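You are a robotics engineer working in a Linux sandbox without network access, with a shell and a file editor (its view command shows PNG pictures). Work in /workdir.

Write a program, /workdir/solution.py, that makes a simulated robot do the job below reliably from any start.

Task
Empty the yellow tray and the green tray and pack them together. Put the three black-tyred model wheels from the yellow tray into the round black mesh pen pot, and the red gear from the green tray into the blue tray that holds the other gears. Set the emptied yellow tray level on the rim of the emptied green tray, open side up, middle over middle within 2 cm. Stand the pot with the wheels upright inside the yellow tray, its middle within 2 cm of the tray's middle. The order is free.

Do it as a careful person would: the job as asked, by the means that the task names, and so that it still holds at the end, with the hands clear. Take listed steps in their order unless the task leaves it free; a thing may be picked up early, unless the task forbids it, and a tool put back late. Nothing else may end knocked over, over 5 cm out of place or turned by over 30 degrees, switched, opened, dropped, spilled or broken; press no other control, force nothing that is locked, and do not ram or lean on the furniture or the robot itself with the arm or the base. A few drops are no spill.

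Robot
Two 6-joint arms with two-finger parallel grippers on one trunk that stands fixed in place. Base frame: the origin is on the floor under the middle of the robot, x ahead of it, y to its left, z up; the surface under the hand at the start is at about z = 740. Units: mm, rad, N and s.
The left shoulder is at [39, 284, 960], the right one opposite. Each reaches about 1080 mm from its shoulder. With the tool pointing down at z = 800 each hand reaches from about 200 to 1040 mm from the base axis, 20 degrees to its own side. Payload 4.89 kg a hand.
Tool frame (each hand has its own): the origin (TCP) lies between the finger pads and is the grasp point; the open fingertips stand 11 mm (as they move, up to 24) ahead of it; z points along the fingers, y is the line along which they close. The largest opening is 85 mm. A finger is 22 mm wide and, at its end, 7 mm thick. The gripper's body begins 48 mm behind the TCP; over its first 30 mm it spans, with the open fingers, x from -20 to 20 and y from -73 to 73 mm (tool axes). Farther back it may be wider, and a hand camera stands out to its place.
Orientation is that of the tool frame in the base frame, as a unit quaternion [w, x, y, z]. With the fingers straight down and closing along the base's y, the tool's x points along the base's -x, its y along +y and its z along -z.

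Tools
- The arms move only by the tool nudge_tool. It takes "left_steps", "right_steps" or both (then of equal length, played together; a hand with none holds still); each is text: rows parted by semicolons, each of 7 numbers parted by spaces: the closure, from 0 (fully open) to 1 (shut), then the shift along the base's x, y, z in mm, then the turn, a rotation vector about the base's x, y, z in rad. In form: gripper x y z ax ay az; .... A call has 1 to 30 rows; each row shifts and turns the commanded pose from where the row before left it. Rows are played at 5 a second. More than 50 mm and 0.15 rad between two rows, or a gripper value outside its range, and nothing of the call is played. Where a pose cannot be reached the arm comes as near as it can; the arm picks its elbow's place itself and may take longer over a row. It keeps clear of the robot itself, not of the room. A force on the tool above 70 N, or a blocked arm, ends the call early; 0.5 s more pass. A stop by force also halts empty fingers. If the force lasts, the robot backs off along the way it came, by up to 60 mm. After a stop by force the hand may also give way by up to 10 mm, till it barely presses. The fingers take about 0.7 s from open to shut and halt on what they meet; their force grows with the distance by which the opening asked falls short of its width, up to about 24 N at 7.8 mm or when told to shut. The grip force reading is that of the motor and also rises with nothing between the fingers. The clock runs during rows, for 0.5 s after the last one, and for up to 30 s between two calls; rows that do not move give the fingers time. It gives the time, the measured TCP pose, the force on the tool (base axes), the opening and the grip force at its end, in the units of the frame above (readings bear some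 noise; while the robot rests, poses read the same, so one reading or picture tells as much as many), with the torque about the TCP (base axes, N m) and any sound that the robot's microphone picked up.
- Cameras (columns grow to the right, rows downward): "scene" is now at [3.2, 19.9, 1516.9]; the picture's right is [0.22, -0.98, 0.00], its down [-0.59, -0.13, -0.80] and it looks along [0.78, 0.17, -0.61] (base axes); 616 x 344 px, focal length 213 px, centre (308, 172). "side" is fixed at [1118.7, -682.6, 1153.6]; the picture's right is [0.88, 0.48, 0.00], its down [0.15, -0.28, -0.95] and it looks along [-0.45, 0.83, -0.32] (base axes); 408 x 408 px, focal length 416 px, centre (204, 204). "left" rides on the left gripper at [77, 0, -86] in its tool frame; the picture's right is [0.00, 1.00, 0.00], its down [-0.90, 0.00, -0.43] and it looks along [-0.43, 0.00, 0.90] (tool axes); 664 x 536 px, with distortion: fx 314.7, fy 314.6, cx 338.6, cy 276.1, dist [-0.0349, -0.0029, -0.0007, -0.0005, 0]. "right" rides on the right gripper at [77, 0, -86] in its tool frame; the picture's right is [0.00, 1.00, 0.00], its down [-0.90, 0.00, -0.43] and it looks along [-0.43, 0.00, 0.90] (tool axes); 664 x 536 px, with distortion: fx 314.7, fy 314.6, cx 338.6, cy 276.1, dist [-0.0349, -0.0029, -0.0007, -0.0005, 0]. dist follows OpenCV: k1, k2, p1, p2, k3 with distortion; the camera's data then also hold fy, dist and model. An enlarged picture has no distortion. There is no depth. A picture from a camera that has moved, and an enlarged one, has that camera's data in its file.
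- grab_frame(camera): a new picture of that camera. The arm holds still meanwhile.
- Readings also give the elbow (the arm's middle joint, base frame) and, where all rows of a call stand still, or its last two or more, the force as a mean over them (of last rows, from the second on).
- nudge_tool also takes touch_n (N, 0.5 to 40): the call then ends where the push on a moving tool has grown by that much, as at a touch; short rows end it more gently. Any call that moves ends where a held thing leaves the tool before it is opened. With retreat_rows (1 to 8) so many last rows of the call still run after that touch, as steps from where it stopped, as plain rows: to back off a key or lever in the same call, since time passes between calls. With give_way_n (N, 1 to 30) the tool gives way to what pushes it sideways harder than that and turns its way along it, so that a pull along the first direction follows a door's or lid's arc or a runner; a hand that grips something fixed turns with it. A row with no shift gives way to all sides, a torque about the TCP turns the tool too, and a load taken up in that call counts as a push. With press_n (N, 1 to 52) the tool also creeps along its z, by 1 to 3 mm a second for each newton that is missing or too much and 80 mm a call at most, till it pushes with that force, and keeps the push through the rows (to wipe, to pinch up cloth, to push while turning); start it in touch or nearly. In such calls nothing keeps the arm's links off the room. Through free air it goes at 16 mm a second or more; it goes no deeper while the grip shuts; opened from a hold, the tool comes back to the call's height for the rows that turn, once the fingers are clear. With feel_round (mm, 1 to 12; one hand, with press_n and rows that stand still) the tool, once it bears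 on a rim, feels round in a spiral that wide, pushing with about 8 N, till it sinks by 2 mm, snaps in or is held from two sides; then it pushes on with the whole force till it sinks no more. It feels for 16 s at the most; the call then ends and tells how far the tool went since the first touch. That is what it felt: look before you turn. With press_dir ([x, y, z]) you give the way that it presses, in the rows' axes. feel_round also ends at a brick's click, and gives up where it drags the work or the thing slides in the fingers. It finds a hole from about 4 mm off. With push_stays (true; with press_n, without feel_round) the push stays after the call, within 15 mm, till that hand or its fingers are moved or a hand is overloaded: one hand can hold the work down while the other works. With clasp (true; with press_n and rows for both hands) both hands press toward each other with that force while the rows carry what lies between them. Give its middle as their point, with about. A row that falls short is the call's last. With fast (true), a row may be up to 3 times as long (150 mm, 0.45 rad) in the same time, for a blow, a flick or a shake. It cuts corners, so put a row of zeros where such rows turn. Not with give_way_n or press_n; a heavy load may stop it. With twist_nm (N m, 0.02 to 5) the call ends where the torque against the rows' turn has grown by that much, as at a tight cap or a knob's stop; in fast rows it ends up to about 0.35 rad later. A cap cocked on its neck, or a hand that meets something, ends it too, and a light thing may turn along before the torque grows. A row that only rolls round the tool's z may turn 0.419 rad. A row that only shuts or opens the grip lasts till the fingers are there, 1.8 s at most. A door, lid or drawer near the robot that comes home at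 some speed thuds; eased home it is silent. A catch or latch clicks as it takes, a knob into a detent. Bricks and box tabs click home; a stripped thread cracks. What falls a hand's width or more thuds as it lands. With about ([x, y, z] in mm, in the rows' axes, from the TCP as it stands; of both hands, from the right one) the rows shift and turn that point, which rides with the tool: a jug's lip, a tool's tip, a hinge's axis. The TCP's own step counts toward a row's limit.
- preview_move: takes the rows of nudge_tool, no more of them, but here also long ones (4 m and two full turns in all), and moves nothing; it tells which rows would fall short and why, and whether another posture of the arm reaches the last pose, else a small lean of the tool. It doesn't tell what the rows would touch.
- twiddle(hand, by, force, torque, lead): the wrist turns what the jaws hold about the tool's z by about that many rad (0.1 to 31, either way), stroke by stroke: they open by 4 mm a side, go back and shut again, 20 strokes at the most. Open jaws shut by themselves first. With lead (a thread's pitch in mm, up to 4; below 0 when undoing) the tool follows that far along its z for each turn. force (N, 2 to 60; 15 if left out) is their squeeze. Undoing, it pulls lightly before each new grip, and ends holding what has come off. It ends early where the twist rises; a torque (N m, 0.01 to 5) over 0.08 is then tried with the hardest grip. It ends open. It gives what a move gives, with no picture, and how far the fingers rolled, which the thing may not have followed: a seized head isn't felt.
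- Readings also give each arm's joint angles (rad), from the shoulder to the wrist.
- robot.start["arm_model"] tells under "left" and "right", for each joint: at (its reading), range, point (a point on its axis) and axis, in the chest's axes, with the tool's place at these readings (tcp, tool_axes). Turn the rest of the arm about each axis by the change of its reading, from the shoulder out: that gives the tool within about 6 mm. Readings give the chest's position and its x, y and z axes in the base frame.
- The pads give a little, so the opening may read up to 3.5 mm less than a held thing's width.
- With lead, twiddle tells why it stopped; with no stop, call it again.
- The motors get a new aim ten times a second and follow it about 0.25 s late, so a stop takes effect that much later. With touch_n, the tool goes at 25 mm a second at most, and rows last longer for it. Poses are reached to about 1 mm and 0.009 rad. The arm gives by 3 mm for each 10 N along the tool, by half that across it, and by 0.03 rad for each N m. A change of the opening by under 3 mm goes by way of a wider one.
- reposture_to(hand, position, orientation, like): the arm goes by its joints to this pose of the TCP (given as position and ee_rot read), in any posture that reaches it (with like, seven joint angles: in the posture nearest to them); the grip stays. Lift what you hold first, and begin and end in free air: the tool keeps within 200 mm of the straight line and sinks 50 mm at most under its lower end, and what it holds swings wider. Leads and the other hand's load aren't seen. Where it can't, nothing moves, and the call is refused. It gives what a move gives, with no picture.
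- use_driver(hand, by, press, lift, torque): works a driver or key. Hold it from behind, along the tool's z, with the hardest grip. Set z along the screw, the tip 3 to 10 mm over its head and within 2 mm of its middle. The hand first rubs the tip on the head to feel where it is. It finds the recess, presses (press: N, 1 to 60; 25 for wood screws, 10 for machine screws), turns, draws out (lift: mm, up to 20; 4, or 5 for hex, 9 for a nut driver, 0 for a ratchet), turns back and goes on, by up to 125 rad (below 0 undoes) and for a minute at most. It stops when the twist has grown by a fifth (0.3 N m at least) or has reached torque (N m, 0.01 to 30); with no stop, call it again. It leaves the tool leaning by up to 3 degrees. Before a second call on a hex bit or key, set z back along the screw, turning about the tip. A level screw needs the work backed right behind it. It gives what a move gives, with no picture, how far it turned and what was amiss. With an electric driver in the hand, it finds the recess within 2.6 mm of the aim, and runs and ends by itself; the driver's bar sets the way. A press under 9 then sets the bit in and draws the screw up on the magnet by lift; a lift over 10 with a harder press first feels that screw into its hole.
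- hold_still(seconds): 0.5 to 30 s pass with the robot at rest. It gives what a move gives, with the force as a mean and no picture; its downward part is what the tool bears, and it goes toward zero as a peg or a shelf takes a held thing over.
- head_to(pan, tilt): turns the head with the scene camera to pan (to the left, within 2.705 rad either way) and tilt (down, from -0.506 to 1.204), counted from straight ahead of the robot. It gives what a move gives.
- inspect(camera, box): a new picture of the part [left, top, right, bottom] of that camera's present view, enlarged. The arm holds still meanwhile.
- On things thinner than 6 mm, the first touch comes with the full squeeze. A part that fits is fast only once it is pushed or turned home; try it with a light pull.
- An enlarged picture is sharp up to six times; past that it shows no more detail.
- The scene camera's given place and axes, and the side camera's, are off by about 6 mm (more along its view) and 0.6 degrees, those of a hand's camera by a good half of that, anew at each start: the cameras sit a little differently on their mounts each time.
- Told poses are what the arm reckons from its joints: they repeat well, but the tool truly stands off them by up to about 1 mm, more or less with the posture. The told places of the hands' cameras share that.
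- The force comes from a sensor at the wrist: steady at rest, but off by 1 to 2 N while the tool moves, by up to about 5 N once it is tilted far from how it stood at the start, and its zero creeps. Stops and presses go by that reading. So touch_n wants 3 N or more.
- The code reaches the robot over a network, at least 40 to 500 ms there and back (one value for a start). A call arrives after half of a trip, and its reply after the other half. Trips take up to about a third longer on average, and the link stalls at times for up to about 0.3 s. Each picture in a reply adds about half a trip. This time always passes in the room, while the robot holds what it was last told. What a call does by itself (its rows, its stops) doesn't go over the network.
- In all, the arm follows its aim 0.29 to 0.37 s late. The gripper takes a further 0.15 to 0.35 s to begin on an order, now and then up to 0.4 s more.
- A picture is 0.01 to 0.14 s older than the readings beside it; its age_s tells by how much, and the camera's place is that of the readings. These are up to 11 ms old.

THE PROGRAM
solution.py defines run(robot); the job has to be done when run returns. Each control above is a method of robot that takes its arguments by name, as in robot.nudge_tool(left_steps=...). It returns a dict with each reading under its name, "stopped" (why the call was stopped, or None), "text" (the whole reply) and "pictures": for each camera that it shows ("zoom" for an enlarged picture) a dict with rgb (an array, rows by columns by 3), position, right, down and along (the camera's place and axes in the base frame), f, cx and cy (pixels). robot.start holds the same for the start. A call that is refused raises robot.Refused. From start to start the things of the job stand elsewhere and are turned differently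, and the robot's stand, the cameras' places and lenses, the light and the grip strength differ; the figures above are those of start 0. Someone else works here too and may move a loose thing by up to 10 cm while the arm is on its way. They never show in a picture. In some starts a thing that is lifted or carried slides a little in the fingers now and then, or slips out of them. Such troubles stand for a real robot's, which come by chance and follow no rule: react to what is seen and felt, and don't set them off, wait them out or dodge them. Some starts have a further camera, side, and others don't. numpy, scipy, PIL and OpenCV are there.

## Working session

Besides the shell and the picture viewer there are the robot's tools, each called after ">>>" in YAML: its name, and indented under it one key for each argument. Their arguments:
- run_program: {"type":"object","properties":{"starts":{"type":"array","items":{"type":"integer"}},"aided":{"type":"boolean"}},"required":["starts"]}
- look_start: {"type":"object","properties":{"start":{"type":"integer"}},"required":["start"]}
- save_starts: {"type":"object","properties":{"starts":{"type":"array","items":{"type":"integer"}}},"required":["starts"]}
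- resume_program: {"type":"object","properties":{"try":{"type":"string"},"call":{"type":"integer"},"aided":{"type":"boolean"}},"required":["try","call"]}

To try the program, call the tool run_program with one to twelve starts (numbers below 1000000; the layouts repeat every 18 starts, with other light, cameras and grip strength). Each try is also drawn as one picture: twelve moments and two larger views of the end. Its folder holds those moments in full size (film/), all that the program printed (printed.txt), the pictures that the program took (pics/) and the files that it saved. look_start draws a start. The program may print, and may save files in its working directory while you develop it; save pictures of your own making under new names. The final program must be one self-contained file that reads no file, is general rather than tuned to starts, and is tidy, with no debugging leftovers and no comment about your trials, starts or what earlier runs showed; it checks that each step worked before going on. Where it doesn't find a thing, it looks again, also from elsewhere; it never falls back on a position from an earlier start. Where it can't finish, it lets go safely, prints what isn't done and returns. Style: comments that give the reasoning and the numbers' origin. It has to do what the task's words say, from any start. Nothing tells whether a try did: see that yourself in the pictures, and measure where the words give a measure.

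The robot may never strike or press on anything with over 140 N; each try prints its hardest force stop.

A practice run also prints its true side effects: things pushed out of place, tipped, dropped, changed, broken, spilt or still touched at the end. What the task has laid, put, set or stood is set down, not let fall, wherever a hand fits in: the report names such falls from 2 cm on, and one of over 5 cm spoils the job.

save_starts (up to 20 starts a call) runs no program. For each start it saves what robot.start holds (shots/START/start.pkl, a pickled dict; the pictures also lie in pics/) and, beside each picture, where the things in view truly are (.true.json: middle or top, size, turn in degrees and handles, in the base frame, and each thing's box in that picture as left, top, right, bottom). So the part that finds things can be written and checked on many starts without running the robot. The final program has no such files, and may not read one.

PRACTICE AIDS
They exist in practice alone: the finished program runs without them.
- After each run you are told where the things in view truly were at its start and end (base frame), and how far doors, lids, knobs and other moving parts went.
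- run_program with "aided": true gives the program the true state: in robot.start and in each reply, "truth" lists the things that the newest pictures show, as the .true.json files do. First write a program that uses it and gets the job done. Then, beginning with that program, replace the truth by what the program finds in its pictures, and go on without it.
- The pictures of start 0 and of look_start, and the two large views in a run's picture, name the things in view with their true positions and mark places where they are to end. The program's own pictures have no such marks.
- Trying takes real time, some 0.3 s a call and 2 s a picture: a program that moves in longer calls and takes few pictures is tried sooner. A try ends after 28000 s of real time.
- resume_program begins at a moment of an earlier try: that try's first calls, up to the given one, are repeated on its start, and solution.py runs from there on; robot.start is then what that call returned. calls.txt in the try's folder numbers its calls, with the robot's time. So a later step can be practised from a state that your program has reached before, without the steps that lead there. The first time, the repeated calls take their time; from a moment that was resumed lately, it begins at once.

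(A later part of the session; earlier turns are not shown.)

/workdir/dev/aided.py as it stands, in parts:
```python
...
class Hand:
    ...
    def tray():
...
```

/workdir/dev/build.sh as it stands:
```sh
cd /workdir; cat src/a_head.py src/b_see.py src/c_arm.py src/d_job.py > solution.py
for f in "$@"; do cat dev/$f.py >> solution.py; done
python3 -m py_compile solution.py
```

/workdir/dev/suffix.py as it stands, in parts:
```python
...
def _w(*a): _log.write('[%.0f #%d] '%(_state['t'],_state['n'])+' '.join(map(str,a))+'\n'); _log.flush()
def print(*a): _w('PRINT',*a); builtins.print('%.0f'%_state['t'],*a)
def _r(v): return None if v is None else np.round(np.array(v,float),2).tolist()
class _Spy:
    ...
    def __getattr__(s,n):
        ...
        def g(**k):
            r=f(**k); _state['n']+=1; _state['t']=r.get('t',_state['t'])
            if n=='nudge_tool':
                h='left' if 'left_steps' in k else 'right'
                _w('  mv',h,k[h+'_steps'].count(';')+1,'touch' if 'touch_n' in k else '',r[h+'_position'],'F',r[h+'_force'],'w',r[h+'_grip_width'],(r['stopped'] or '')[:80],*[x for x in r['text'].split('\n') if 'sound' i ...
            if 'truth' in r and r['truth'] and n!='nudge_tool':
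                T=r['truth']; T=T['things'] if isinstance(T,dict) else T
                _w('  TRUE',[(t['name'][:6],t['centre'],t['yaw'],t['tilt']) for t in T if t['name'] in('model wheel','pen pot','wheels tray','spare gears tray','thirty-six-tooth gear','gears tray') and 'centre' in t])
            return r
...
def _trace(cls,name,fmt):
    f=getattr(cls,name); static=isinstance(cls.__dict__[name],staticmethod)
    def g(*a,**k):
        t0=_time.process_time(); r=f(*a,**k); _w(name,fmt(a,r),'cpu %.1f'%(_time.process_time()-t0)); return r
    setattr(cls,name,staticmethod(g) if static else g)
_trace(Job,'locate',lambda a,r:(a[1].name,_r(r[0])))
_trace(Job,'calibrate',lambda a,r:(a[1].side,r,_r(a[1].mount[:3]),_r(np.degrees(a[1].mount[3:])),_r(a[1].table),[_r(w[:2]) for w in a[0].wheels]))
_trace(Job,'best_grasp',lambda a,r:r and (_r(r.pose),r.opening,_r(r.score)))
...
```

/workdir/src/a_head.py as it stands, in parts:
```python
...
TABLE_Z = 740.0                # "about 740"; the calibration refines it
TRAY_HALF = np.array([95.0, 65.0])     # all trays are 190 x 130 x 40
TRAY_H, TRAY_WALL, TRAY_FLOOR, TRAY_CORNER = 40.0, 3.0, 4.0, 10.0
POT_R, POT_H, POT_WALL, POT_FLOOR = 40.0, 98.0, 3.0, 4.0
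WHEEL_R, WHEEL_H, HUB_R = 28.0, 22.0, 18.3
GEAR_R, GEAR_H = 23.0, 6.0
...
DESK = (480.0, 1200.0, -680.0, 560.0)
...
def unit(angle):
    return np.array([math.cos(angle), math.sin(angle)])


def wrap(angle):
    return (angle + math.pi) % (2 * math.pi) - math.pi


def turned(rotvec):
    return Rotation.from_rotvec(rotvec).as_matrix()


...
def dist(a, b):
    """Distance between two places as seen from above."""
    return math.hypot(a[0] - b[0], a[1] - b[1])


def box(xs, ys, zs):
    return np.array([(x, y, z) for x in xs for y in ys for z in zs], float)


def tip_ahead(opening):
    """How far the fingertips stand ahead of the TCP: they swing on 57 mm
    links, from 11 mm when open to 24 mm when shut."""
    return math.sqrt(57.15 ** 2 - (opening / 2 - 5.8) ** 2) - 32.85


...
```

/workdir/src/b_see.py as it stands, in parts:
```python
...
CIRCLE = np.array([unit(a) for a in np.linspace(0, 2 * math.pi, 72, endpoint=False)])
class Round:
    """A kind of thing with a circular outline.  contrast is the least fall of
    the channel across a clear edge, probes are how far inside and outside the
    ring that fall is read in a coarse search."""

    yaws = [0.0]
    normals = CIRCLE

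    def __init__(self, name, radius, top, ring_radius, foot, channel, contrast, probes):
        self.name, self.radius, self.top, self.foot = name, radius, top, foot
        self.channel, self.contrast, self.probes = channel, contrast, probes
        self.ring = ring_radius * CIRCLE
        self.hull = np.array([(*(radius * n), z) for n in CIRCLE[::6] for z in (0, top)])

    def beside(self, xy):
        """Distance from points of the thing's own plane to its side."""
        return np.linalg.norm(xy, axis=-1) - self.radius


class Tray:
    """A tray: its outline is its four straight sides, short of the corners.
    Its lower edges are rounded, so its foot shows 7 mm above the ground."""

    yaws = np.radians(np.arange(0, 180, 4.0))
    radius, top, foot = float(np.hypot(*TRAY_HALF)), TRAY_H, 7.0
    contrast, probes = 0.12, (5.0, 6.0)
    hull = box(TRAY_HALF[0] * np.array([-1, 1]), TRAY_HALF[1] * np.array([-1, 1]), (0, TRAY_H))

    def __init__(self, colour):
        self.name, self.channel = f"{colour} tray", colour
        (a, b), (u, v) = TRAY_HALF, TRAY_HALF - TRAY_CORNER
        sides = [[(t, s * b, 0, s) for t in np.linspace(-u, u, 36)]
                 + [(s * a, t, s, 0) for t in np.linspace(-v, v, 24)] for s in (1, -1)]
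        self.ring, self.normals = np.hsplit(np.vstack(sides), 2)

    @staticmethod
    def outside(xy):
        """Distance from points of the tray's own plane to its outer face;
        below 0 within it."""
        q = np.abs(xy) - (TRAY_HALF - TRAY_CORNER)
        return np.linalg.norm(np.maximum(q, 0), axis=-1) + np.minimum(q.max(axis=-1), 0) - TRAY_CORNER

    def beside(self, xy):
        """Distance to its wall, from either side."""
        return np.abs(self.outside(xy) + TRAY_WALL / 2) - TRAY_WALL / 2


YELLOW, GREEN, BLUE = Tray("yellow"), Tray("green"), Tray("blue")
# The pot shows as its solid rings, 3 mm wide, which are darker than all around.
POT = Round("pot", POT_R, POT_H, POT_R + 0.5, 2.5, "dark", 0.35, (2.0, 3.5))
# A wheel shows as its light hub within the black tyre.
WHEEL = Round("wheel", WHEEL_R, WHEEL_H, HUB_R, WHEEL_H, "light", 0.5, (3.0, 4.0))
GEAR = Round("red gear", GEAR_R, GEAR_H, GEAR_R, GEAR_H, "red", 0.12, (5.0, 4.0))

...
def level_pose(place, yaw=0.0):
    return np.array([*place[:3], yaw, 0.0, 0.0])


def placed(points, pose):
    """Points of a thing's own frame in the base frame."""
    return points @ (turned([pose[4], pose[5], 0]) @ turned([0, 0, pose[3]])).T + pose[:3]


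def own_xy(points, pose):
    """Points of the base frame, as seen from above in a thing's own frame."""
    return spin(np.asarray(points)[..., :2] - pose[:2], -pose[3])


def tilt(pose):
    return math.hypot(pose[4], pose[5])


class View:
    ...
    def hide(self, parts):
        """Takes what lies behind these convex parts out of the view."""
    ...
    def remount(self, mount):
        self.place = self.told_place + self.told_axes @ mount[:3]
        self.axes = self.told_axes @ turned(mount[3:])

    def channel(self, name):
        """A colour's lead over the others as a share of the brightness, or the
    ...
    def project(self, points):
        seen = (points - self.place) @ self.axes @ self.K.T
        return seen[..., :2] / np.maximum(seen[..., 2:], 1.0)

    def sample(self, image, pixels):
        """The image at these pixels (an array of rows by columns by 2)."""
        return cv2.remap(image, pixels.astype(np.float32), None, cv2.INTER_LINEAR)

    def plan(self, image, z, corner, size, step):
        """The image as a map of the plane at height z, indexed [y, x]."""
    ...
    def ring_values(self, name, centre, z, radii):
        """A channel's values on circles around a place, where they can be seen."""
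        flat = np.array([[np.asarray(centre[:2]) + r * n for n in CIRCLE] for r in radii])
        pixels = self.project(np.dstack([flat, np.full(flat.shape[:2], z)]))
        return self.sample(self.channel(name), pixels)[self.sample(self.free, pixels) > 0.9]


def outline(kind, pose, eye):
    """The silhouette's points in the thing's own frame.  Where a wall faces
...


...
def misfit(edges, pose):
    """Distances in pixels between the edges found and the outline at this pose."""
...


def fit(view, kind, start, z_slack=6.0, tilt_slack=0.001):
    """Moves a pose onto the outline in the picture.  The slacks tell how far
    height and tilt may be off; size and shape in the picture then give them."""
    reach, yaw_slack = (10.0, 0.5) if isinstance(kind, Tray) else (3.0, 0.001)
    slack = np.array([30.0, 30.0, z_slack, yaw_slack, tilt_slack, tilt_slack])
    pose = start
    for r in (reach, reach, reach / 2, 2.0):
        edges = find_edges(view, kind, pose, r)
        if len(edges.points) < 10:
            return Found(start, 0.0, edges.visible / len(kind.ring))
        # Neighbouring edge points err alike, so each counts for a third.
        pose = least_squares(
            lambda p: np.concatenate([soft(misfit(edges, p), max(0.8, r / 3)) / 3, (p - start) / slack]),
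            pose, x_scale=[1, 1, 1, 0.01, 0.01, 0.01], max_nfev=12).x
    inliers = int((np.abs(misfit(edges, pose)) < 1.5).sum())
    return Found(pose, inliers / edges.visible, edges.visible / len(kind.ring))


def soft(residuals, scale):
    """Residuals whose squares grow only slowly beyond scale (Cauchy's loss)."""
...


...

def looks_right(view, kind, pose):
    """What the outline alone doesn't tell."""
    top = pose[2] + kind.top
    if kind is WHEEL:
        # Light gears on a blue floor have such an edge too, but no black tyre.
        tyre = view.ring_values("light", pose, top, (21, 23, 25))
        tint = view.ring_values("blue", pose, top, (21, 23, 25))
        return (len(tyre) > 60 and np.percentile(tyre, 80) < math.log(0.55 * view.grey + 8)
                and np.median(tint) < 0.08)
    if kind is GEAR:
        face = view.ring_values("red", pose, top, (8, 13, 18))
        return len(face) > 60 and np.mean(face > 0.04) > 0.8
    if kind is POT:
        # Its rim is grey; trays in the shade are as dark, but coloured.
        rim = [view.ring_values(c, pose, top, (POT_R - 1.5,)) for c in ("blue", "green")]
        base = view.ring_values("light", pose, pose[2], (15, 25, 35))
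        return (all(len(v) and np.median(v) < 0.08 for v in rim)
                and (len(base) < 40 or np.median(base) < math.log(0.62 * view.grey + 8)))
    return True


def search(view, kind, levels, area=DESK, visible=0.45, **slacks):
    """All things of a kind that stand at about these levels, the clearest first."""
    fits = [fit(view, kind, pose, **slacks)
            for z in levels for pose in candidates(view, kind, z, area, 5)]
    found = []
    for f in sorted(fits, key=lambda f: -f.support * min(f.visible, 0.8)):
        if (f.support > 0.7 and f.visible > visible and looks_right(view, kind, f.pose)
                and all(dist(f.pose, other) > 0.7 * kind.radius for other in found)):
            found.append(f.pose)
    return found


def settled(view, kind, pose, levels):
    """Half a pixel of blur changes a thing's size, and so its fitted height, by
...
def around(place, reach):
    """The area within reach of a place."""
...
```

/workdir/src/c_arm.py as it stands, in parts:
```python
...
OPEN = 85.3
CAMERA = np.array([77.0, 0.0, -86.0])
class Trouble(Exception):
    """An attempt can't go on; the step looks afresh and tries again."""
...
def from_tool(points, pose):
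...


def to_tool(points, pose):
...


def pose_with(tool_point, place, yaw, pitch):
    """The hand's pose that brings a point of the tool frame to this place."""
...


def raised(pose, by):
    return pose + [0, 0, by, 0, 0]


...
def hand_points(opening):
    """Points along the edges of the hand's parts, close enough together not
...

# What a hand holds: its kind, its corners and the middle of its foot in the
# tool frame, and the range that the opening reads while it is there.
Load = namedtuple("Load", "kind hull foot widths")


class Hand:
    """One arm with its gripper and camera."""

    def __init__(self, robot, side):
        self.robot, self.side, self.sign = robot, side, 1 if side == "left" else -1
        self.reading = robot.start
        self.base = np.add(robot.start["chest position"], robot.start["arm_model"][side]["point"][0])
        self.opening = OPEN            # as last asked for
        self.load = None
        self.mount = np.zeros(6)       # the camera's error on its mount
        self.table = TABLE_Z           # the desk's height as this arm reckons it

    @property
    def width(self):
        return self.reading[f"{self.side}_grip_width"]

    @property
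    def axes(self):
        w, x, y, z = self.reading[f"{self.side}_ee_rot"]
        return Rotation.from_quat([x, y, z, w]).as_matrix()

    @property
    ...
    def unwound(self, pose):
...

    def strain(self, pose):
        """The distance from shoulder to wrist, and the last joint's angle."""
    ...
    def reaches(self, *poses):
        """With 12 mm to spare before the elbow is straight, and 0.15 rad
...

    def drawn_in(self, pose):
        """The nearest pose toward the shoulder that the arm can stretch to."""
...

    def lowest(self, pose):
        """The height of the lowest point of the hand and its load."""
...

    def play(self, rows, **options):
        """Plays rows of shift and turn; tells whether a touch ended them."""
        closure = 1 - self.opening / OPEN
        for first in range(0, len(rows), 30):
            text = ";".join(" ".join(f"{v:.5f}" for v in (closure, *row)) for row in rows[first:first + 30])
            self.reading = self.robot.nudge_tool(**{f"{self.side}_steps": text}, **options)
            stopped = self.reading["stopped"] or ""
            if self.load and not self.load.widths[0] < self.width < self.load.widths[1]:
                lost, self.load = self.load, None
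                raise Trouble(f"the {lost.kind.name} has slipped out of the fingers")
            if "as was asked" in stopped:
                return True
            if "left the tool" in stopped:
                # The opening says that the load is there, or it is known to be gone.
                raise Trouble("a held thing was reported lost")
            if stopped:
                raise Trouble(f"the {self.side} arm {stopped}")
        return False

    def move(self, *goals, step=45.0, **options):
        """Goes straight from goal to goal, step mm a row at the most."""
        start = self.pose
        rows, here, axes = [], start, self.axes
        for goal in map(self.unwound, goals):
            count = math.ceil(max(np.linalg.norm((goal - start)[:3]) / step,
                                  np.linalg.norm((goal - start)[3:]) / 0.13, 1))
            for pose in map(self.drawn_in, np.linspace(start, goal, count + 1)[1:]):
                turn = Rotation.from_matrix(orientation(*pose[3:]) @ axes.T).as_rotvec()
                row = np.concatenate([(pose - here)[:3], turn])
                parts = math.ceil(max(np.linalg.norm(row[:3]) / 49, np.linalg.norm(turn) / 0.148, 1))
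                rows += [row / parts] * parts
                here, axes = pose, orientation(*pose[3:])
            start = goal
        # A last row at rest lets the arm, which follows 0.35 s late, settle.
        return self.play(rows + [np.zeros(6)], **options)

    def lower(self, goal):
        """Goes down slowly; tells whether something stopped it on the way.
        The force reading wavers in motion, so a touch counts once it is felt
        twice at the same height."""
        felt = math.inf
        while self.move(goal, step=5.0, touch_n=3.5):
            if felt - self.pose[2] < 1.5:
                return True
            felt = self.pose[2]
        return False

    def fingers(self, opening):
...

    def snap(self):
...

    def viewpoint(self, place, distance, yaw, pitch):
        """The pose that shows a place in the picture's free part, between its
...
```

```bash
cd /workdir && python3 - <<'EOF'
def sub(f,a,b):
    s=open(f).read(); assert s.count(a)==1,(f,a,s.count(a)); open(f,'w').write(s.replace(a,b))
f='src/b_see.py'
sub(f,'''    """A kind of thing with a circular outline.  contrast is the least fall of
    the channel across a clear edge, probes are how far inside and outside the
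    ring that fall is read in a coarse search."""

    yaws = [0.0]
    normals = CIRCLE

    def __init__(self, name, radius, top, ring_radius, foot, channel, contrast, probes):
        self.name, self.radius, self.top, self.foot = name, radius, top, foot
        self.channel, self.contrast, self.probes = channel, contrast, probes
''','''    """A kind of thing with a circular outline.  contrast is the fall of the
    channel across a clear edge, probes are how far inside and outside the ring
    that fall is read in a coarse search, and support is the share of the
    outline that has to show within blur pixels."""

    yaws, normals, blur = [0.0], CIRCLE, 1.5

    def __init__(self, name, radius, top, ring_radius, foot, channel, contrast, probes, support):
        self.name, self.radius, self.top, self.foot = name, radius, top, foot
        self.channel, self.contrast, self.probes, self.support = channel, contrast, probes, support
''')
sub(f,'''    Its lower edges are rounded, so its foot shows 7 mm above the ground."""
''','''    Its lower edges are rounded, so its foot shows 7 mm above the ground, and
    a white label breaks the outline of one side."""
''')
sub(f,"    contrast, probes = 0.12, (5.0, 6.0)\n","    contrast, probes, support, blur = 0.12, (5.0, 6.0), 0.72, 2.5\n")
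sub(f,'"dark", 0.35, (2.0, 3.5))','"dark", 0.35, (2.0, 3.5), 0.8)')
sub(f,'"light", 0.5, (3.0, 4.0))','"light", 0.5, (3.0, 4.0), 0.88)')
sub(f,'"red", 0.12, (5.0, 4.0))','"red", 0.12, (5.0, 4.0), 0.8)')
sub(f,"    for r in (reach, reach, reach / 2, 2.0):","    for r in (reach, reach, reach / 2, 1.3 * kind.blur):")
sub(f,"(np.abs(misfit(edges, pose)) < 1.5)","(np.abs(misfit(edges, pose)) < kind.blur)")
s=open(f).read()
i=s.index('def looks_right('); j=s.index('def search(view')
s=s[:i]+'''def looks_right(view, kind, pose):
    """What the outline alone doesn't tell."""
    def middling(channel, radii, z=pose[2] + kind.top):
        values = view.ring_values(channel, pose, z, radii)
        return np.median(values) if len(values) else math.nan

    def shade(radii, **level):
        """The brightness as a share of the desk's."""
        return (math.exp(middling("light", radii, **level)) - 8) / view.grey

    if kind is WHEEL:
        # Light gears on a blue floor have such an edge too, but no black tyre.
        tyre = (21, 23, 25)
        return shade(tyre) < min(0.55, shade((8, 12, 16)) / 1.3) and middling("blue", tyre) < 0.08
    if kind is GEAR:
        return middling("red", (8, 13, 18)) > 0.04
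    if kind is POT:
        # Its rim and base are a dark grey; trays in the shade are coloured.
        rim = (POT_R - POT_WALL / 2,)
        return (shade(rim) < 0.72 and not shade((28, 33, 37), z=pose[2]) > 0.62
                and all(middling(colour, rim) < 0.11 for colour in ("yellow", "green", "blue")))
    return True


'''+s[j:]
s=s.replace("area=DESK, visible=0.45, **slacks","area=DESK, visible=0.6, **slacks").replace("if (f.support > 0.7 and f.visible","if (f.support > kind.support and f.visible")
open(f,'w').write(s)

f='src/c_arm.py'
sub(f,'''# What a hand holds: its kind, its corners and the middle of its foot in the
# tool frame, and the range that the opening reads while it is there.
Load = namedtuple("Load", "kind hull foot widths")
''','''# What a hand holds: its kind, its corners and the middle of its foot in the
# tool frame, the hand's pitch at which it is level, and the hand's pose when
# it was taken.
Load = namedtuple("Load", "kind hull foot pitch taken")

# The openings that read as held: the width of the wheel, the gear, the tray's
# wall or the pot's curved rim, less what the pads give.  Empty fingers read 0.
HELD = {WHEEL: (50, 60), GEAR: (40, 50), YELLOW: (1, 9), POT: (1, 12)}
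''')
sub(f,'''    @property
    def axes(self):''','''    def holds(self, kind):
        return HELD[kind][0] < self.width < HELD[kind][1]

    @property
    def axes(self):''')
sub(f,'''            if self.load and not self.load.widths[0] < self.width < self.load.widths[1]:
                lost, self.load = self.load, None
                raise Trouble(f"the {lost.kind.name} has slipped out of the fingers")
            if "as was asked" in stopped:
                return True
            if "left the tool" in stopped:
                # The opening says that the load is there, or it is known to be gone.
                raise Trouble("a held thing was reported lost")
''','''            if self.load and not self.holds(self.load.kind):
                raise Trouble(f"the {self.load.kind.name} has slipped out of the fingers")
            if "as was asked" in stopped:
                return True
''')
sub(f,'''        rows, here, axes = [], start, self.axes
''','''        rows, here, axes = [], start, self.axes
''')
sub(f,'''    def lower(self, goal):
        """Goes down slowly; tells whether something stopped it on the way.
        The force reading wavers in motion, so a touch counts once it is felt
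        twice at the same height."""
        felt = math.inf
        while self.move(goal, step=5.0, touch_n=3.5):
''','''    def lower(self, goal, force=3.5):
        """Goes down slowly; tells whether something stopped it on the way.
        The force reading wavers by 2 N in motion, so a touch counts once it is
        felt twice at the same height."""
        felt = math.inf
        while self.move(goal, step=3.0, touch_n=force):
''')
EOF
cat > src/d_job.py <<'EOF'


# ---------------------------------------------------------------------------
# The job
# ---------------------------------------------------------------------------

# A tray squarely on its twin would stand on 3 mm of rim and tip in at the
# least offset.  Turned by 15 degrees it bears on all four sides of the rim.
STACK_TURN = math.radians(15)
# The task allows 20 mm; half of that is kept for the errors of measuring.
CENTRED = 10.0

PITCHES = sorted(np.arange(-0.7, 0.71, 0.1).round(1), key=abs)

# Where the hands look from when a thing is not where it was: 360 mm over the
# desk, each picture covers some 500 x 800 mm of it.
STATIONS = [("right", 700, -200), ("left", 700, 160), ("right", 660, -420),
            ("left", 620, 340), ("right", 600, -40), ("left", 760, 0)]

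# One way to take a thing: the point of the tool frame that goes to place, the
# hand's yaw and opening, the gap between an open pad and the thing, and how
# many mm of room it is worth to avoid this way.
Option = namedtuple("Option", "point place yaw opening gap cost")
Grasp = namedtuple("Grasp", "pose opening score")


class Job:
    def __init__(self, robot):
        self.refused = robot.Refused
        self.hands = {side: Hand(robot, side) for side in ("left", "right")}
        self.left, self.right = self.hands["left"], self.hands["right"]
        self.at = {}                   # the last seen pose of each kind but the wheels
        self.wheels = []               # the last seen poses of the wheels outside the pot
        self.delivered = 0             # wheels let go inside the pot's mouth
        self.vacated = None            # where the yellow tray stood on the desk
        self.doubted = None            # the pose at which a thing last seemed to be gone
        self.bumps = 0                 # how often a finger has met something

    # ----- room to move -----

    def things(self, but=None):
        """The known things as (kind, pose), without the one at this pose."""
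        known = list(self.at.items()) + [(WHEEL, pose) for pose in self.wheels]
        return [(kind, pose) for kind, pose in known if pose is not but]

    def ground(self, hand, place):
        """The height of the tray's floor or the desk at a place."""
        return max([hand.table] + [
            pose[2] + TRAY_FLOOR for kind, pose in self.things(but=place)
            if isinstance(kind, Tray) and kind.outside(own_xy(place, pose)) < 0])

    def clearance(self, hand, pose, opening, but=None):
        """The least distance between the hand and the known things.  They all
        rise from below, so the way straight down to the pose is as free."""
        points = from_tool(hand_points(opening), pose)
        # The camera keeps 50 mm over the desk, above the clutter that isn't known.
        least = from_tool(np.array([105.0, 0, -82]), pose)[2] - hand.table - 50
        for kind, at in self.things(but):
            if dist(at, pose) < kind.radius + 170:
                top = placed(kind.hull, at)[:, 2].max()
                near = points[points[:, 2] < top + least]
                if len(near):
                    least = min(least, np.maximum(kind.beside(own_xy(near, at)), near[:, 2] - top).min())
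        return least

    def skyline(self, hand, start, goal):
        """The height of the highest known thing along a way, or of a tray."""
        radius = 110.0
        if hand.load:
            radius = max(radius, np.linalg.norm(hand.load.hull[:, :2], axis=1).max())
        way = np.linspace(start[:2], goal[:2], 25)
        return max([hand.table + TRAY_H] + [
            placed(kind.hull, at)[:, 2].max() for kind, at in self.things()
            if kind.beside(own_xy(way, at)).min() < radius])

    def travel(self, hand, goal, opening=None):
        """Sends the other arm out of the way, then goes to a pose."""
        for other in self.hands.values():
            if other is not hand and dist(other.pose, self.home(other)) > 20:
                self.hop(other, self.home(other))
        if opening is not None and hand.lowest(hand.pose) > self.skyline(hand, hand.pose, hand.pose):
            hand.opening = opening
        self.hop(hand, goal)
        if opening is not None and hand.opening != opening:
            hand.fingers(opening)

    def hop(self, hand, goal):
        """Up, across and down.  A load goes just 20 mm over what is on the
        way, so that it can't fall far; the empty hand goes higher."""
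        start, goal = hand.pose, hand.unwound(goal)
        level = self.skyline(hand, start, goal) + 20
        if not hand.load and dist(start, goal) > 150:
            level = max(level, hand.table + POT_H + 30)
        way = [raised(pose, max(0, level - hand.lowest(pose))) for pose in (start, goal)]
        hand.move(*way, goal, step=30.0 if hand.load else 45.0)

    def hover(self, hand, pose, opening=None):
        """Goes over a pose, to 20 mm above all that stands there."""
        over = max(self.skyline(hand, pose, pose), hand.lowest(pose)) + 20
        self.travel(hand, raised(pose, over - hand.lowest(pose)), opening)

    @staticmethod
    def home(hand):
        """Out of the other arm's way, short of the desk and above all on it."""
        return np.array([450.0, hand.sign * 480, TABLE_Z + 340, 0, 0])

    def nearest(self, place):
        return min(self.hands.values(), key=lambda hand: dist(hand.base, place))

    # ----- looking -----

    def look(self, hand, place, sight, turn=0.0):
        """A picture of a place from as near to place + sight as the arm gets."""
        now, distance = hand.pose, np.linalg.norm(sight)
        floor = self.skyline(hand, place, place) + 25
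        options = []
        for yaw in hand.heading(place) + np.arange(-2.8, 2.81, 0.2):
            for pitch in [hand.load.pitch] if hand.load else np.arange(-0.825, 0.6, 0.1):
                pose = hand.viewpoint(place, distance, yaw, pitch)
                pose = raised(pose, max(0, floor - hand.lowest(pose)))
                astray = dist(from_tool(CAMERA, pose), place + sight) / distance
                far = dist(pose, hand.drawn_in(pose)) / 100
                if abs(hand.strain(pose)[1]) < 2.85:
                    options.append((astray + 3 * far + 0.12 * abs(yaw - now[3] - turn), tuple(pose)))
        self.travel(hand, np.array(min(options)[1]), None if hand.load else OPEN)
        return hand.snap()

    def search(self, hand, view, kind, area=DESK, visible=0.6, **slacks):
        """What a picture shows of a kind, without what is known to be in front of it."""
        view = copy.copy(view)
        for other in {GREEN: (YELLOW, POT), YELLOW: (POT,), WHEEL: (POT,)}.get(kind, ()):
            if other in self.at:
                view.hide([placed(other.hull, self.at[other])])
        levels = hand.table + np.array({YELLOW: [0, TRAY_H], POT: [0, TRAY_H + TRAY_FLOOR],
                                        GEAR: [TRAY_FLOOR], WHEEL: [TRAY_FLOOR]}.get(kind, [0]))
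        return [settled(view, kind, pose, levels)
                for pose in search(view, kind, levels, area, visible, **slacks)]

    def survey(self, kind):
        """Yields the places at which a kind is seen from one station after
        another, beginning near its last place or that of its tray."""
        last = self.at.get(kind, self.at.get(GREEN if kind is GEAR else YELLOW))
        for side, x, y in STATIONS if last is None else sorted(STATIONS, key=lambda s: dist(s[1:], last)):
            hand = self.hands[side]
            self.travel(hand, np.array([x, y, TABLE_Z + 360, 0, 0.2]), OPEN)
            view = hand.snap()
            for other in (POT, YELLOW, GREEN, BLUE):
                if other is not kind and other not in self.at:
                    self.at.update((other, pose) for pose in self.search(hand, view, other)[:1])
            yield from self.search(hand, view, kind)

    def close_look(self, hand, kind, guess, turn=0.0):
        """Looks for a thing within 125 mm of a guess; someone may have moved it
        by 100.  Gives its pose and the picture, or None."""
        for _ in range(3):
            # From above, an error in height doesn't shift what is seen.
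            sight, visible = np.array([0, 0, 290.0 if isinstance(kind, Tray) else 215.0]), 0.6
            if kind is GREEN and YELLOW in self.at and dist(self.at[YELLOW], guess) < 130:
                # Under the other tray, two of its sides show from over a corner.
                corners = [unit(guess[3] + a) for a in np.radians([45, 135, 225, 315])]
                corner = max(corners, key=lambda c: c @ (hand.base - guess[:3])[:2])
                sight, visible = 240 * np.array([*corner, 0.9]), 0.3
            view = self.look(hand, guess[:3] + [0, 0, kind.top], sight, turn)
            area = around(guess, 125)
            found = (self.search(hand, view, kind, area, visible)
                     # What has slipped out of the fingers may lean on something.
                     or self.search(hand, view, kind, area, visible, z_slack=20.0, tilt_slack=0.3))
            if kind is WHEEL:
                self.note_wheels(found, guess)
            if not found:
                return None
            if kind is not WHEEL:
                self.at[kind] = found[0]
            if dist(found[0], guess) < 25:
                return found[0], view
            guess = found[0]
        return None

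    def note_wheels(self, found, middle):
        self.wheels = found + [wheel for wheel in self.wheels
                               if np.abs(wheel - middle)[:2].max() > 125]

    def locate(self, kind, hand=None):
        """Finds a thing from close by, where it was seen last or else anywhere
        on the desk.  Gives its pose and the picture."""
        last = [pose for other, pose in self.things() if other is kind]
        for guess in itertools.chain(last, self.survey(kind)):
            seen = self.close_look(hand or self.nearest(guess), kind, guess)
            if seen:
                return seen
        raise Trouble(f"the {kind.name} can't be found")

    def still_there(self, hand, kind, pose):
        """A last look, from just over a thing, at whether it has been moved.
        Too little of it in view is no news, and neither is a second alarm at a
        place where a close look has found the thing again since the first."""
        seen = fit(hand.snap(), kind, pose, z_slack=2.0)
        if seen.visible < 0.12 or (seen.support > 0.5 and dist(seen.pose, pose) < 5):
            return True
        if self.doubted is not None and dist(self.doubted, pose) < 4:
            return True
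        self.doubted = pose
        return False

    def calibrate(self, hand, place):
        """A camera sits some 3 mm and 0.35 degrees off its told place, more
        than the room beside a wheel in a corner.  The hubs and the gear, seen
        with the hand turned and pitched, give that error and the desk's height."""
        heading, marks, sights = hand.heading(place), [], []
        for distance, turn, pitch in ((400, 0, 0.2), (270, 1.4, -0.35), (270, 0, 0.35), (270, -1.4, -0.1)):
            self.travel(hand, hand.viewpoint(place + [0, 0, 20], distance, heading + turn, pitch), OPEN)
            view = hand.snap()
            for kind in (WHEEL, GEAR):
                for pose in self.search(hand, view, kind, around(place, 230), visible=0.9):
                    near = [i for i, (k, p) in enumerate(marks) if k is kind and dist(p, pose) < 22]
                    if not near:
                        marks.append((kind, pose))
                    sights.append((near[0] if near else len(marks) - 1, view,
                                   view.project(pose[:3] + [0, 0, kind.top])))
        if len(sights) - len(marks) < 4:
            raise Trouble(f"the {hand.side} camera has seen too little to be calibrated")

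        def errors(x):
            result = []
            for i, view, pixel in sights:
                view.remount(x[:6])
                top = [*x[7 + 2 * i:9 + 2 * i], x[6] + TRAY_FLOOR + marks[i][0].top]
                result.append(view.project(np.array(top)) - pixel)
            return np.concatenate(result)

        x = first = np.concatenate([np.zeros(6), [TABLE_Z]] + [pose[:2] for _, pose in marks])
        spread = np.array([3.0, 3.0, 5.0] + [0.006] * 3 + [1.5] + [30.0] * 2 * len(marks))
        for scale in (5.0, 0.6):       # a middle is found to about 0.3 px
            x = least_squares(lambda v: np.concatenate([soft(errors(v), scale) / 0.3, (v - first) / spread]),
                              x, x_scale=spread).x
        if np.percentile(np.abs(errors(x)), 85) > 1.0:
            raise Trouble(f"the pictures of the {hand.side} camera don't agree")
        hand.mount, hand.table = x[:6], x[6]

    # ----- taking and setting down -----

    def best_grasp(self, hand, options, lift, but):
        """The grasp with the most room, up to 6 mm, and pitched no more than
        reach needs.  After each bump room counts for more."""
        weight, best = 1 + self.bumps, Grasp(None, None, -math.inf)
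        for option in options:
            cost = option.cost + 0.2 * abs(wrap(option.yaw - hand.heading(option.place)))
            for pitch in PITCHES:
                pose = hand.unwound(pose_with(option.point, option.place, option.yaw, pitch))
                if weight * min(option.gap, 6) - cost - 8 * abs(pitch) <= best.score:
                    break
                if hand.reaches(pose, raised(pose, lift)):
                    room = min(option.gap, 6, self.clearance(hand, pose, option.opening, but))
                    if room > 0.8 and weight * room - cost - 8 * abs(pitch) > best.score:
                        best = Grasp(pose, option.opening, weight * room - cost - 8 * abs(pitch))
                    break
        return best if best.pose is not None else None

    @staticmethod
    def across(kind, place):
        """The ways to grip a disc across, with the fingertips at this place.
        Beside a disc in a corner there is no room for a finger, unless the
        pads, 22 mm wide, are set back from the disc's middle; from 11 mm on
        they hold it with their edges."""
        tips = np.array([0, 0, tip_ahead(2 * kind.radius)])
        return [Option(tips + [side * back, 0, 0], place, yaw, 2 * (kind.radius + gap), gap, cost)
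                for back, cost in ((0, 0), (4, 0.3), (7, 1), (11, 3), (15, 4.5))
                for side in ((1, -1) if back else (1,))
                for gap in (6, 4, 3, 2) for yaw in np.radians(np.arange(0, 360, 3))]

    def approach(self, hand, kind, at, grasp):
        """Brings the open fingers just over a thing and makes sure that it is still there."""
        if grasp is None:
            raise Trouble(f"the fingers can't get at the {kind.name}")
        self.hover(hand, grasp.pose, grasp.opening)
        if not self.still_there(hand, kind, at):
            raise Trouble(f"the {kind.name} is no longer where it was seen")

    def take(self, hand, kind, at, grasp, short):
        """Takes a thing; the fingers may stop so many mm short of the grasp."""
        self.approach(hand, kind, at, grasp)
        if hand.lower(grasp.pose) and hand.pose[2] > grasp.pose[2] + short:
            self.bumps += 1
            raise Trouble(f"a finger has met something at the {kind.name}")
        self.shut_on(hand, kind, at)

    def shut_on(self, hand, kind, at):
        hand.fingers(0.0)
        if not hand.holds(kind):
            raise Trouble(f"the fingers have missed the {kind.name}")
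        # Between the pads a thing keeps only its tilt about their closing line.
        pose, line = hand.pose, hand.axes[:2, 1]
        lean = at[4:] @ line
        hull = placed(kind.hull, np.array([*at[:4], *(lean * line)]))
        hand.load = Load(kind, to_tool(hull, pose), to_tool(at[:3], pose), pose[4] + lean, pose)
        self.at.pop(kind, None)
        self.wheels = [wheel for wheel in self.wheels if wheel is not at]

    def let_go(self, hand, by=7.0):
        """Opens by so much a side and draws the fingers out upward."""
        load, hand.load = hand.load, None
        if load:
            foot, corner = from_tool(np.array([load.foot, load.hull[-1]]), hand.pose)
            yaw = math.atan2(*(corner - foot)[1::-1]) - math.atan2(*load.kind.hull[-1, 1::-1])
            if load.kind is WHEEL:
                self.wheels.append(level_pose(foot))
            else:
                self.at[load.kind] = level_pose(foot, yaw)
        hand.fingers(min(OPEN, hand.width + 2 * by))
        hand.move(raised(hand.pose, 55))

    def bring_over(self, hand, kind, plan):
        """Carries the load over a thing.  plan gives the pose of release for
        the thing's pose; if the thing has been moved, it is found again."""
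        for _ in range(3):
            at = self.at[kind]
            release = plan(at)
            self.hover(hand, release)
            if self.still_there(hand, kind, at):
                return release
            # The load hides a part of the picture, so a second look is turned.
            if not (self.close_look(hand, kind, at) or self.close_look(hand, kind, at, turn=2.0)):
                break
        raise Trouble(f"the {kind.name} is no longer where it was seen")

    def set_down(self, hand, release):
        """Lowers the load till it bears.  If it has swung in the fingers, one
        edge touches early, and 10 N more turn it flat."""
        if hand.lower(raised(release, -6)) and hand.pose[2] > release[2] + 7:
            hand.lower(raised(release, -6), force=10.0)
        if hand.pose[2] > release[2] + 18:
            raise Trouble(f"something is in the way under the {hand.load.kind.name}")
        self.let_go(hand)

    @staticmethod
    def releases(hand, place, lift, yaws=None, pitches=(0,)):
        """Yields the reachable poses that put the load's foot at a place, tilted
        by these pitches.  With no yaws given, the least turn comes first."""
        if yaws is None:
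            yaws = hand.pose[3] + np.array(sorted(np.arange(-3.1, 3.11, 0.1), key=abs))
        for pitch, yaw in itertools.product(pitches, yaws):
            pose = hand.unwound(pose_with(hand.load.foot, place, yaw, hand.load.pitch + pitch))
            if hand.reaches(pose, raised(pose, lift)):
                yield pose

    # ----- the gear -----

    def gear_step(self):
        blue, view = self.locate(BLUE, self.left)
        taken = self.taken_floor(view, blue)
        gear, _ = self.locate(GEAR)
        if BLUE.outside(own_xy(gear, blue)) < -GEAR_R / 2:
            return True
        hand = self.nearest(gear)
        gear[2] = self.ground(hand, gear)
        grasp = self.best_grasp(hand, self.across(GEAR, gear[:3] + [0, 0, 1]), 70, gear)
        self.approach(hand, GEAR, gear, grasp)
        # The gear is only 6 mm thick, so the floor is felt for.  The tips then
        # rise by what they gain in closing, and by 0.7 mm.
        gain = tip_ahead(2 * GEAR_R) - tip_ahead(grasp.opening)
        if not hand.lower(raised(grasp.pose, -gain - 8)) or hand.lowest(hand.pose) > gear[2] + 9:
            self.bumps += 1
            raise Trouble("the floor beside the gear wasn't felt where it should be")
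        gear[2] = hand.lowest(hand.pose)
        hand.move(raised(hand.pose, gain + 0.7))
        self.shut_on(hand, GEAR, gear)
        release = self.bring_over(hand, BLUE, lambda tray: self.gear_release(hand, tray, taken))
        hand.lower(raised(release, -4))
        if hand.pose[2] > release[2] + 17:
            raise Trouble("something is in the way in the blue tray")
        # Off what the fingers may bear on, so that opening doesn't shift it.
        hand.move(raised(hand.pose, 1.0))
        self.let_go(hand, 4.0)
        return False

    @staticmethod
    def taken_floor(view, tray):
        """The points of a tray's floor, in its own frame, that aren't blue."""
        xy = np.stack(np.meshgrid(np.arange(-88, 89, 2.0), np.arange(-58, 59, 2.0)), axis=-1)
        points = np.dstack([xy, np.full(xy.shape[:2], TRAY_FLOOR + GEAR_H / 2)])
        blue = view.sample(view.channel("blue"), view.project(placed(points, tray)))
        return xy[blue < 0.6 * np.percentile(blue, 75)]

    def gear_release(self, hand, tray, taken):
        """Over the barest bit of the blue tray's floor that the hand gets to.
        The tray may be beyond reach of an upright hand: the gear then goes in
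        tilted, down to its edge, and settles by about a centimetre."""
        inner = TRAY_HALF - TRAY_WALL - GEAR_R - 4
        spots = box(np.linspace(-inner[0], inner[0], 33), np.linspace(-inner[1], inner[1], 19), [TRAY_FLOOR])
        gaps = np.linalg.norm(spots[:, None, :2] - taken, axis=2)
        covered = np.maximum(GEAR_R + 4 - gaps, 0).sum(axis=1) / 100
        yaws = hand.heading(tray) + np.array([0, 2.8, -2.8, 0.4, -0.4, 2.4, -2.4])
        best = (math.inf, None)
        for i in np.argsort(covered):
            if covered[i] > best[0]:
                break
            for yaw in yaws:
                pose = next(self.releases(hand, placed(spots[i], tray), 70, [yaw], PITCHES), None)
                if pose is not None and covered[i] + 8 * abs(pose[4]) < best[0]:
                    pose = raised(pose, tray[2] + TRAY_FLOOR - hand.lowest(pose))
                    if self.clearance(hand, pose, 2 * GEAR_R + 8) > 3.5:
                        best = (covered[i] + 8 * abs(pose[4]), pose)
        if best[1] is None:
            raise Trouble("the blue tray is out of reach")
        return best[1]

    # ----- the wheels -----

    @staticmethod
    def wheels_in(pot, view):
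        """The wheels stack flat in the pot, so the height of the top one,
        which its hub's size gives, tells their number."""
        levels = pot[2] + POT_FLOOR + WHEEL_H * np.arange(3)
        hubs = search(view, WHEEL, levels, around(pot, 14), z_slack=15.0)
        return round((hubs[0][2] - levels[0]) / WHEEL_H) + 1 if hubs else 0

    def wheels_step(self):
        pot, view = self.locate(POT)
        inside = self.wheels_in(pot, view)
        # One picture gives the tray and its wheels, and so the room between them.
        hand = self.nearest(pot)
        yellow, view = self.locate(YELLOW, hand)
        found = self.search(hand, view, WHEEL, around(yellow, 125))
        self.note_wheels(found, yellow)
        if found:
            wheel = min(found, key=lambda pose: dist(pose, yellow))
        elif inside >= 3:
            return True
        else:
            try:
                wheel, _ = self.locate(WHEEL, hand)
            except Trouble:
                # None is left outside, so those let go in the pot are there, if not flat.
                if self.delivered >= 3:
                    return True
                raise
        if tilt(wheel) < 0.1:
            wheel[2] = self.ground(hand, wheel)
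        # The fingertips stay 8 mm above the wheel's foot, which hangs free below them.
        grasp = self.best_grasp(hand, self.across(WHEEL, wheel[:3] + [0, 0, 8]), 50, wheel)
        self.take(hand, WHEEL, wheel, grasp, short=5)
        release = self.bring_over(hand, POT, lambda at: self.wheel_release(hand, at))
        if hand.lower(release) and hand.pose[2] > release[2] + 4:
            raise Trouble("the wheel doesn't enter the pot")
        self.let_go(hand, 6.0)
        self.wheels.pop()
        self.delivered += 1
        return False

    def wheel_release(self, hand, pot):
        """Fingers round a wheel span 82 mm and the pot's mouth is 74 mm, so they
        stop 3 mm over the rim with the wheel hanging into the mouth."""
        pitches = [pitch for pitch in PITCHES if abs(pitch) < 0.45]
        for pose in self.releases(hand, pot[:3] + [0, 0, POT_H], 25, pitches=pitches):
            fingertips = from_tool(hand_points(2 * WHEEL_R), pose)[:, 2].min()
            return raised(pose, pot[2] + POT_H + 3 - fingertips)
        raise Trouble("the pot is out of reach")

    # ----- the yellow tray -----

    def stack_step(self):
        hand = self.left
        yellow, _ = self.locate(YELLOW, hand)
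        green, _ = self.locate(GREEN, hand)
        if abs(yellow[2] - green[2] - TRAY_H) < 7 and tilt(yellow) < 0.06 and dist(yellow, green) < CENTRED:
            return True
        if POT in self.at and YELLOW.outside(own_xy(self.at[POT], yellow)) < 0:
            self.park_pot(hand)
            return False
        if self.vacated is None:
            self.vacated = level_pose([*yellow[:2], hand.table], yellow[3])
        # The middle of a long wall is pinched: the weight then has the least
        # lever and doesn't twist the tray between the pads.
        tips = np.array([0, 0, tip_ahead(TRAY_WALL)])
        walls = [placed(np.array([0, s * (TRAY_HALF[1] - TRAY_WALL / 2), 13]), yellow) for s in (1, -1)]
        grasp = self.best_grasp(hand, [
            Option(tips, wall, yellow[3] + turn, opening, opening / 2 - 3, 0)
            for opening in (24, 14) for wall in walls for turn in (0, math.pi)], 70, yellow)
        self.take(hand, YELLOW, yellow, grasp, short=10)

        def release(under):
            yaws = [under[3] + turn + half for turn in (STACK_TURN, -STACK_TURN) for half in (0, math.pi)]
            yaws.sort(key=lambda yaw: abs(wrap(yaw - grasp.pose[3])))
            for pose in self.releases(hand, under[:3] + [0, 0, TRAY_H], 25, yaws):
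                return pose
            raise Trouble("the green tray is out of reach")

        self.set_down(hand, self.bring_over(hand, GREEN, release))
        return False

    # ----- the pot -----

    def pot_grasp(self, hand, pot):
        """The rim is pinched, 22 mm deep: 6 mm over the third wheel.  The side
        toward the arm leaves the most reach for setting it down."""
        tips = np.array([0, 0, tip_ahead(POT_WALL)])
        middle = POT_R - POT_WALL / 2
        return self.best_grasp(hand, [
            Option(tips, placed(np.array([*(middle * unit(side - pot[3])), POT_H - 22]), pot),
                   side + turn, 24, 6, 0.5 * (1 + math.cos(side - hand.heading(pot))))
            for side in np.arange(0, 2 * math.pi, 0.2) for turn in (math.pi / 2, -math.pi / 2)], 70, pot)

    def take_pot(self, hand):
        pot, _ = self.locate(POT, hand)
        self.take(hand, POT, pot, self.pot_grasp(hand, pot), short=11)

    def pot_release(self, hand, *places):
        for place in places:
            for pose in self.releases(hand, place, 60):
                return pose
        raise Trouble("the place for the pot is out of reach")

    def park_pot(self, hand):
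        """Stands the pot where the yellow tray stood, which is free for sure."""
        self.take_pot(hand)
        release = self.pot_release(hand, *placed(box((0, -45, 45), [0], [0]), self.vacated))
        self.hover(hand, release)
        self.set_down(hand, release)

    def pot_step(self):
        yellow = self.at[YELLOW]
        pot, _ = self.locate(POT)
        if abs(pot[2] - yellow[2] - TRAY_FLOOR) < 8 and tilt(pot) < 0.06 and dist(pot, yellow) < CENTRED:
            return True
        hand = self.nearest(yellow)
        grasp = self.pot_grasp(hand, pot)
        if (grasp is None or grasp.pose[4]) and dist(pot, self.vacated) > 70:
            # No arm spans the whole way, so the other one brings it nearer.
            self.park_pot(self.nearest(pot))
            return False
        self.take_pot(hand)
        self.set_down(hand, self.bring_over(
            hand, YELLOW, lambda tray: self.pot_release(hand, tray[:3] + [0, 0, TRAY_FLOOR])))
        return False

    # ----- all of it -----

    def calibration_step(self):
        """Each camera is calibrated over the things that its hand will take."""
        for hand, kinds in ((self.right, [YELLOW]), (self.left, [YELLOW, GEAR])):
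            if not hand.mount.any():
                places = [self.locate(kind, hand)[0][:3] for kind in kinds]
                self.calibrate(hand, np.mean(places, axis=0))
        return True

    def withdraw_step(self):
        for hand in self.hands.values():
            self.hop(hand, self.home(hand))
        return True

    def free_hands(self):
        """After a trouble a load goes back to where it was taken, and shut
        fingers open and come clear."""
        for hand in self.hands.values():
            if hand.load and hand.holds(hand.load.kind):
                self.hover(hand, hand.load.taken)
                hand.lower(raised(hand.load.taken, -6))
            if hand.opening == 0:
                self.let_go(hand, 3.0 if hand.width > 20 else 7.0)

    def attempt(self, step, rounds):
        """A step looks, and either finds its work done or does a piece of it.
        So every piece is checked, and done again if it has failed."""
        for _ in range(rounds):
            try:
                self.free_hands()
                if step():
                    return True
            except (Trouble, self.refused) as trouble:
                print(f"Looking again: {trouble}.")
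        return False

    def run(self):
        self.attempt(self.calibration_step, 3)
        gear = self.attempt(self.gear_step, 8)
        wheels = self.attempt(self.wheels_step, 14)
        stack = pot = False
        # The second pass checks that the pot hasn't shifted the tray under it.
        for _ in range(2 if gear and wheels else 0):
            stack = self.attempt(self.stack_step, 8)
            pot = stack and self.attempt(self.pot_step, 8)
            if not pot:
                break
        clear = self.attempt(self.withdraw_step, 4)
        undone = [what for what, done in (
            ("the red gear is not in the blue tray", gear),
            ("not all three wheels are in the pot", wheels),
            ("the yellow tray is not level and centred on the green one", stack),
            ("the pot is not upright and centred in the yellow tray", pot),
            ("the hands are not clear", clear)) if not done]
        print(f"Not done: {'; '.join(undone)}." if undone else "Done.")


def run(robot):
    Job(robot).run()
EOF
python3 - <<'EOF'
s=open('/workdir/dev/suffix.py').read()
s=s.replace("_trace(Job,'locate',lambda a,r:(a[1].name,_r(r[0])))","_trace(Job,'close_look',lambda a,r:(a[1].side,a[2].name,r and _r(r[0])))\n_trace(Job,'note_wheels',lambda a,r:[_r(w[:3]) for w in a[0].wheels])")
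s=s.replace(",[_r(w[:2]) for w in a[0].wheels]))","))")
s=s.replace("""                _w('  TRUE',[(t['name'][:6],t['centre'],t['yaw'],t['tilt']) for t in T if t['name'] in('model wheel','pen pot','wheels tray','spare gears tray','thirty-six-tooth gear','gears tray') and 'centre' in t])""",
"""                now={(t['name'][:6],tuple(t['centre']),t['yaw'] if 'tray' in t['name'] else 0,t['tilt']) for t in T if t['name'] in('model wheel','pen pot','wheels tray','spare gears tray','thirty-six-tooth gear','gears tray') and 'centre' in t}
                new=now-set(_state['truth']); _state['truth'].update(dict.fromkeys(new))
                if new: _w('  TRUE',sorted(new))""")
s=s.replace("if 'truth' in r and r['truth'] and n!='nudge_tool':","if 'truth' in r and r['truth']:")
s=s.replace("(r['stopped'] or '')[:80]","(r['stopped'] or '').replace('the force on the tool changed by as much as was asked','TOUCH')[:110]")
open('/workdir/dev/suffix.py','w').write(s)
EOF
sh dev/build.sh suffix; export OMP_NUM_THREADS=1 OPENBLAS_NUM_THREADS=1; (for k in yp wrgb; do python3 dev/evalsee.py $k > /tmp/ev_$k.txt 2>&1 & done; wait); cat /tmp/ev_yp.txt /tmp/ev_wrgb.txt
```

```text
MISS 007_start11right0 pot [884.0, -80.0, 740.0] 0.83 0.64 True
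FALSE 009left5 yellow tray 1 [649.0, 38.0, 795.0, 3.0] 0.76 0.62
FALSE 009left5 pot 0 [793.0, -197.0, 740.0, 0.0] 0.95 0.78
MISS 009left5 pot [802.0, -217.0, 740.0] 0.26 0.74 True
MISS shots/4left0 pot [726.0, -171.0, 740.0] 0.68 0.65 True
yellow tray 118 support [0.83 0.86 0.88 0.98] dz [0. 0.] [-10.9 -10.   -4.7   1.5   5.3]
pot 57 support [0.82 0.84 0.96 1.  ] dz [0. 0.] [-6.3 -3.4  1.   4.8  5.6]
MISS 007_start11left3 wheel [766.0, 50.0, 744.0] 0.78 1.0 True
MISS 007_start15left3 wheel [816.0, 50.0, 744.0] 0.82 1.0 True
MISS 007_start15right4 red gear [790.0, 250.0, 744.0] 0.68 0.9 True
MISS 007_start17left3 wheel [716.0, 100.0, 744.0] 0.82 1.0 True
MISS 007_start17right4 red gear [690.0, 300.0, 744.0] 0.97 1.0 True
MISS 007_start9left3 wheel [766.0, 100.0, 744.0] 0.83 1.0 True
MISS 007_start9right4 red gear [740.0, 300.0, 744.0] 0.71 1.0 True
MISS shots/15left0 red gear [790.0, 250.0, 744.0] 0.67 1.0 False
MISS shots/16left0 red gear [828.0, 103.0, 744.0] 0.0 1.0 False
MISS shots/1020right0 green tray [740.0, 300.0, 740.0] 0.88 0.61 True
FALSE shots/1029left0 wheel 2 [1130.0, -105.0, 744.0, -0.0] 0.91 0.64
wheel 318 support [0.9 1.  1.  1. ] dz [0. 0.] [-6.7 -4.6  0.5  2.5  3.6]
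red gear 90 support [0.91 1.   1.   1.  ] dz [0. 0.] [-9.1 -5.5 -1.   1.8  5.3]
green tray 81 support [0.74 0.83 0.87 0.88] dz [-14.   0.] [-17.5 -13.6  -5.1   0.6   5.3]
blue tray 56 support [0.75 0.82 0.98 1.  ] dz [0. 0.] [-11.   -9.5  -1.6   3.3   6.9]
```

>>> run_program:
  starts: [0]
  aided: true

```text
start 0: the program ran to its end; ended at 456 s after 239 calls; force stops 0; side effects: none; picture: runs/010_start0/film.png
truly, at the start (base frame, mm): model wheel middle [766.0, 50.0, 755.0], turned -52.0 degrees; pen pot middle [802.0, -217.0, 789.0], turned -161.0 degrees; model wheel middle [714.0, -10.0, 755.0], turned -58.0 degrees; model wheel middle [766.0, -70.0, 755.0], turned -62.0 degrees; thirty-six-tooth gear middle [740.0, 250.0, 747.0], turned -90.0 degrees; gears tray top [968.0, 105.0, 743.0], turned -45.0 degrees; wheels tray middle [740.0, -10.0, 760.0], turned -90.0 degrees; spare gears tray middle [740.0, 250.0, 760.0], turned -90.0 degrees; wheels tray top [740.0, -10.0, 743.0], turned -90.0 degrees; nine-hole beam middle [910.0, -260.0, 745.0], turned -28.0 degrees
truly, at the end (base frame, mm): model wheel middle [802.0, -219.0, 799.0], turned -50.0 degrees; pen pot middle [802.0, -215.0, 789.0], turned -161.0 degrees; model wheel middle [802.0, -217.0, 755.0], turned -61.0 degrees; model wheel middle [797.0, -215.0, 777.0], turned -65.0 degrees; thirty-six-tooth gear middle [1022.0, 79.0, 747.0], turned -93.0 degrees; gears tray top [968.0, 105.0, 743.0], turned -45.0 degrees; wheels tray middle [741.0, 250.0, 800.0], turned -75.0 degrees; spare gears tray middle [740.0, 250.0, 760.0], turned -90.0 degrees; wheels tray top [741.0, 250.0, 783.0], turned -75.0 degrees
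truly, parts that move: charger lid turns from 0 (shut) to 110 (open) degrees: -0 at the start, -0 to -0 on the way, -0 at the end; generator crank turns from 0 (shut) to 360 (open) degrees: -0 at the start, -0 to -0 on the way, -0 at the end; kitchen scale tare button slides from 0 (shut) to 2 (open) mm: -0 at the start, -0 to -0 on the way, -0 at the end; main mouse second button slides from 0 (shut) to 1 (open) mm: -0 at the start, -0 to -0 on the way, -0 at the end; main mouse wheel turns from 0 (shut) to 360 (open) degrees: -0 at the start, -0 to -0 on the way, -0 at the end
261 Looking again: the green tray can't be found.
292 Looking again: the green tray can't be found.
324 Looking again: the green tray can't be found.
356 Looking again: the green tray can't be found.
388 Looking again: the green tray can't be found.
420 Looking again: the green tray can't be found.
452 Looking again: the green tray can't be found.
456 Not done: the yellow tray is not level and centred on the green one; the pot is not upright and centred in the yellow tray.
```

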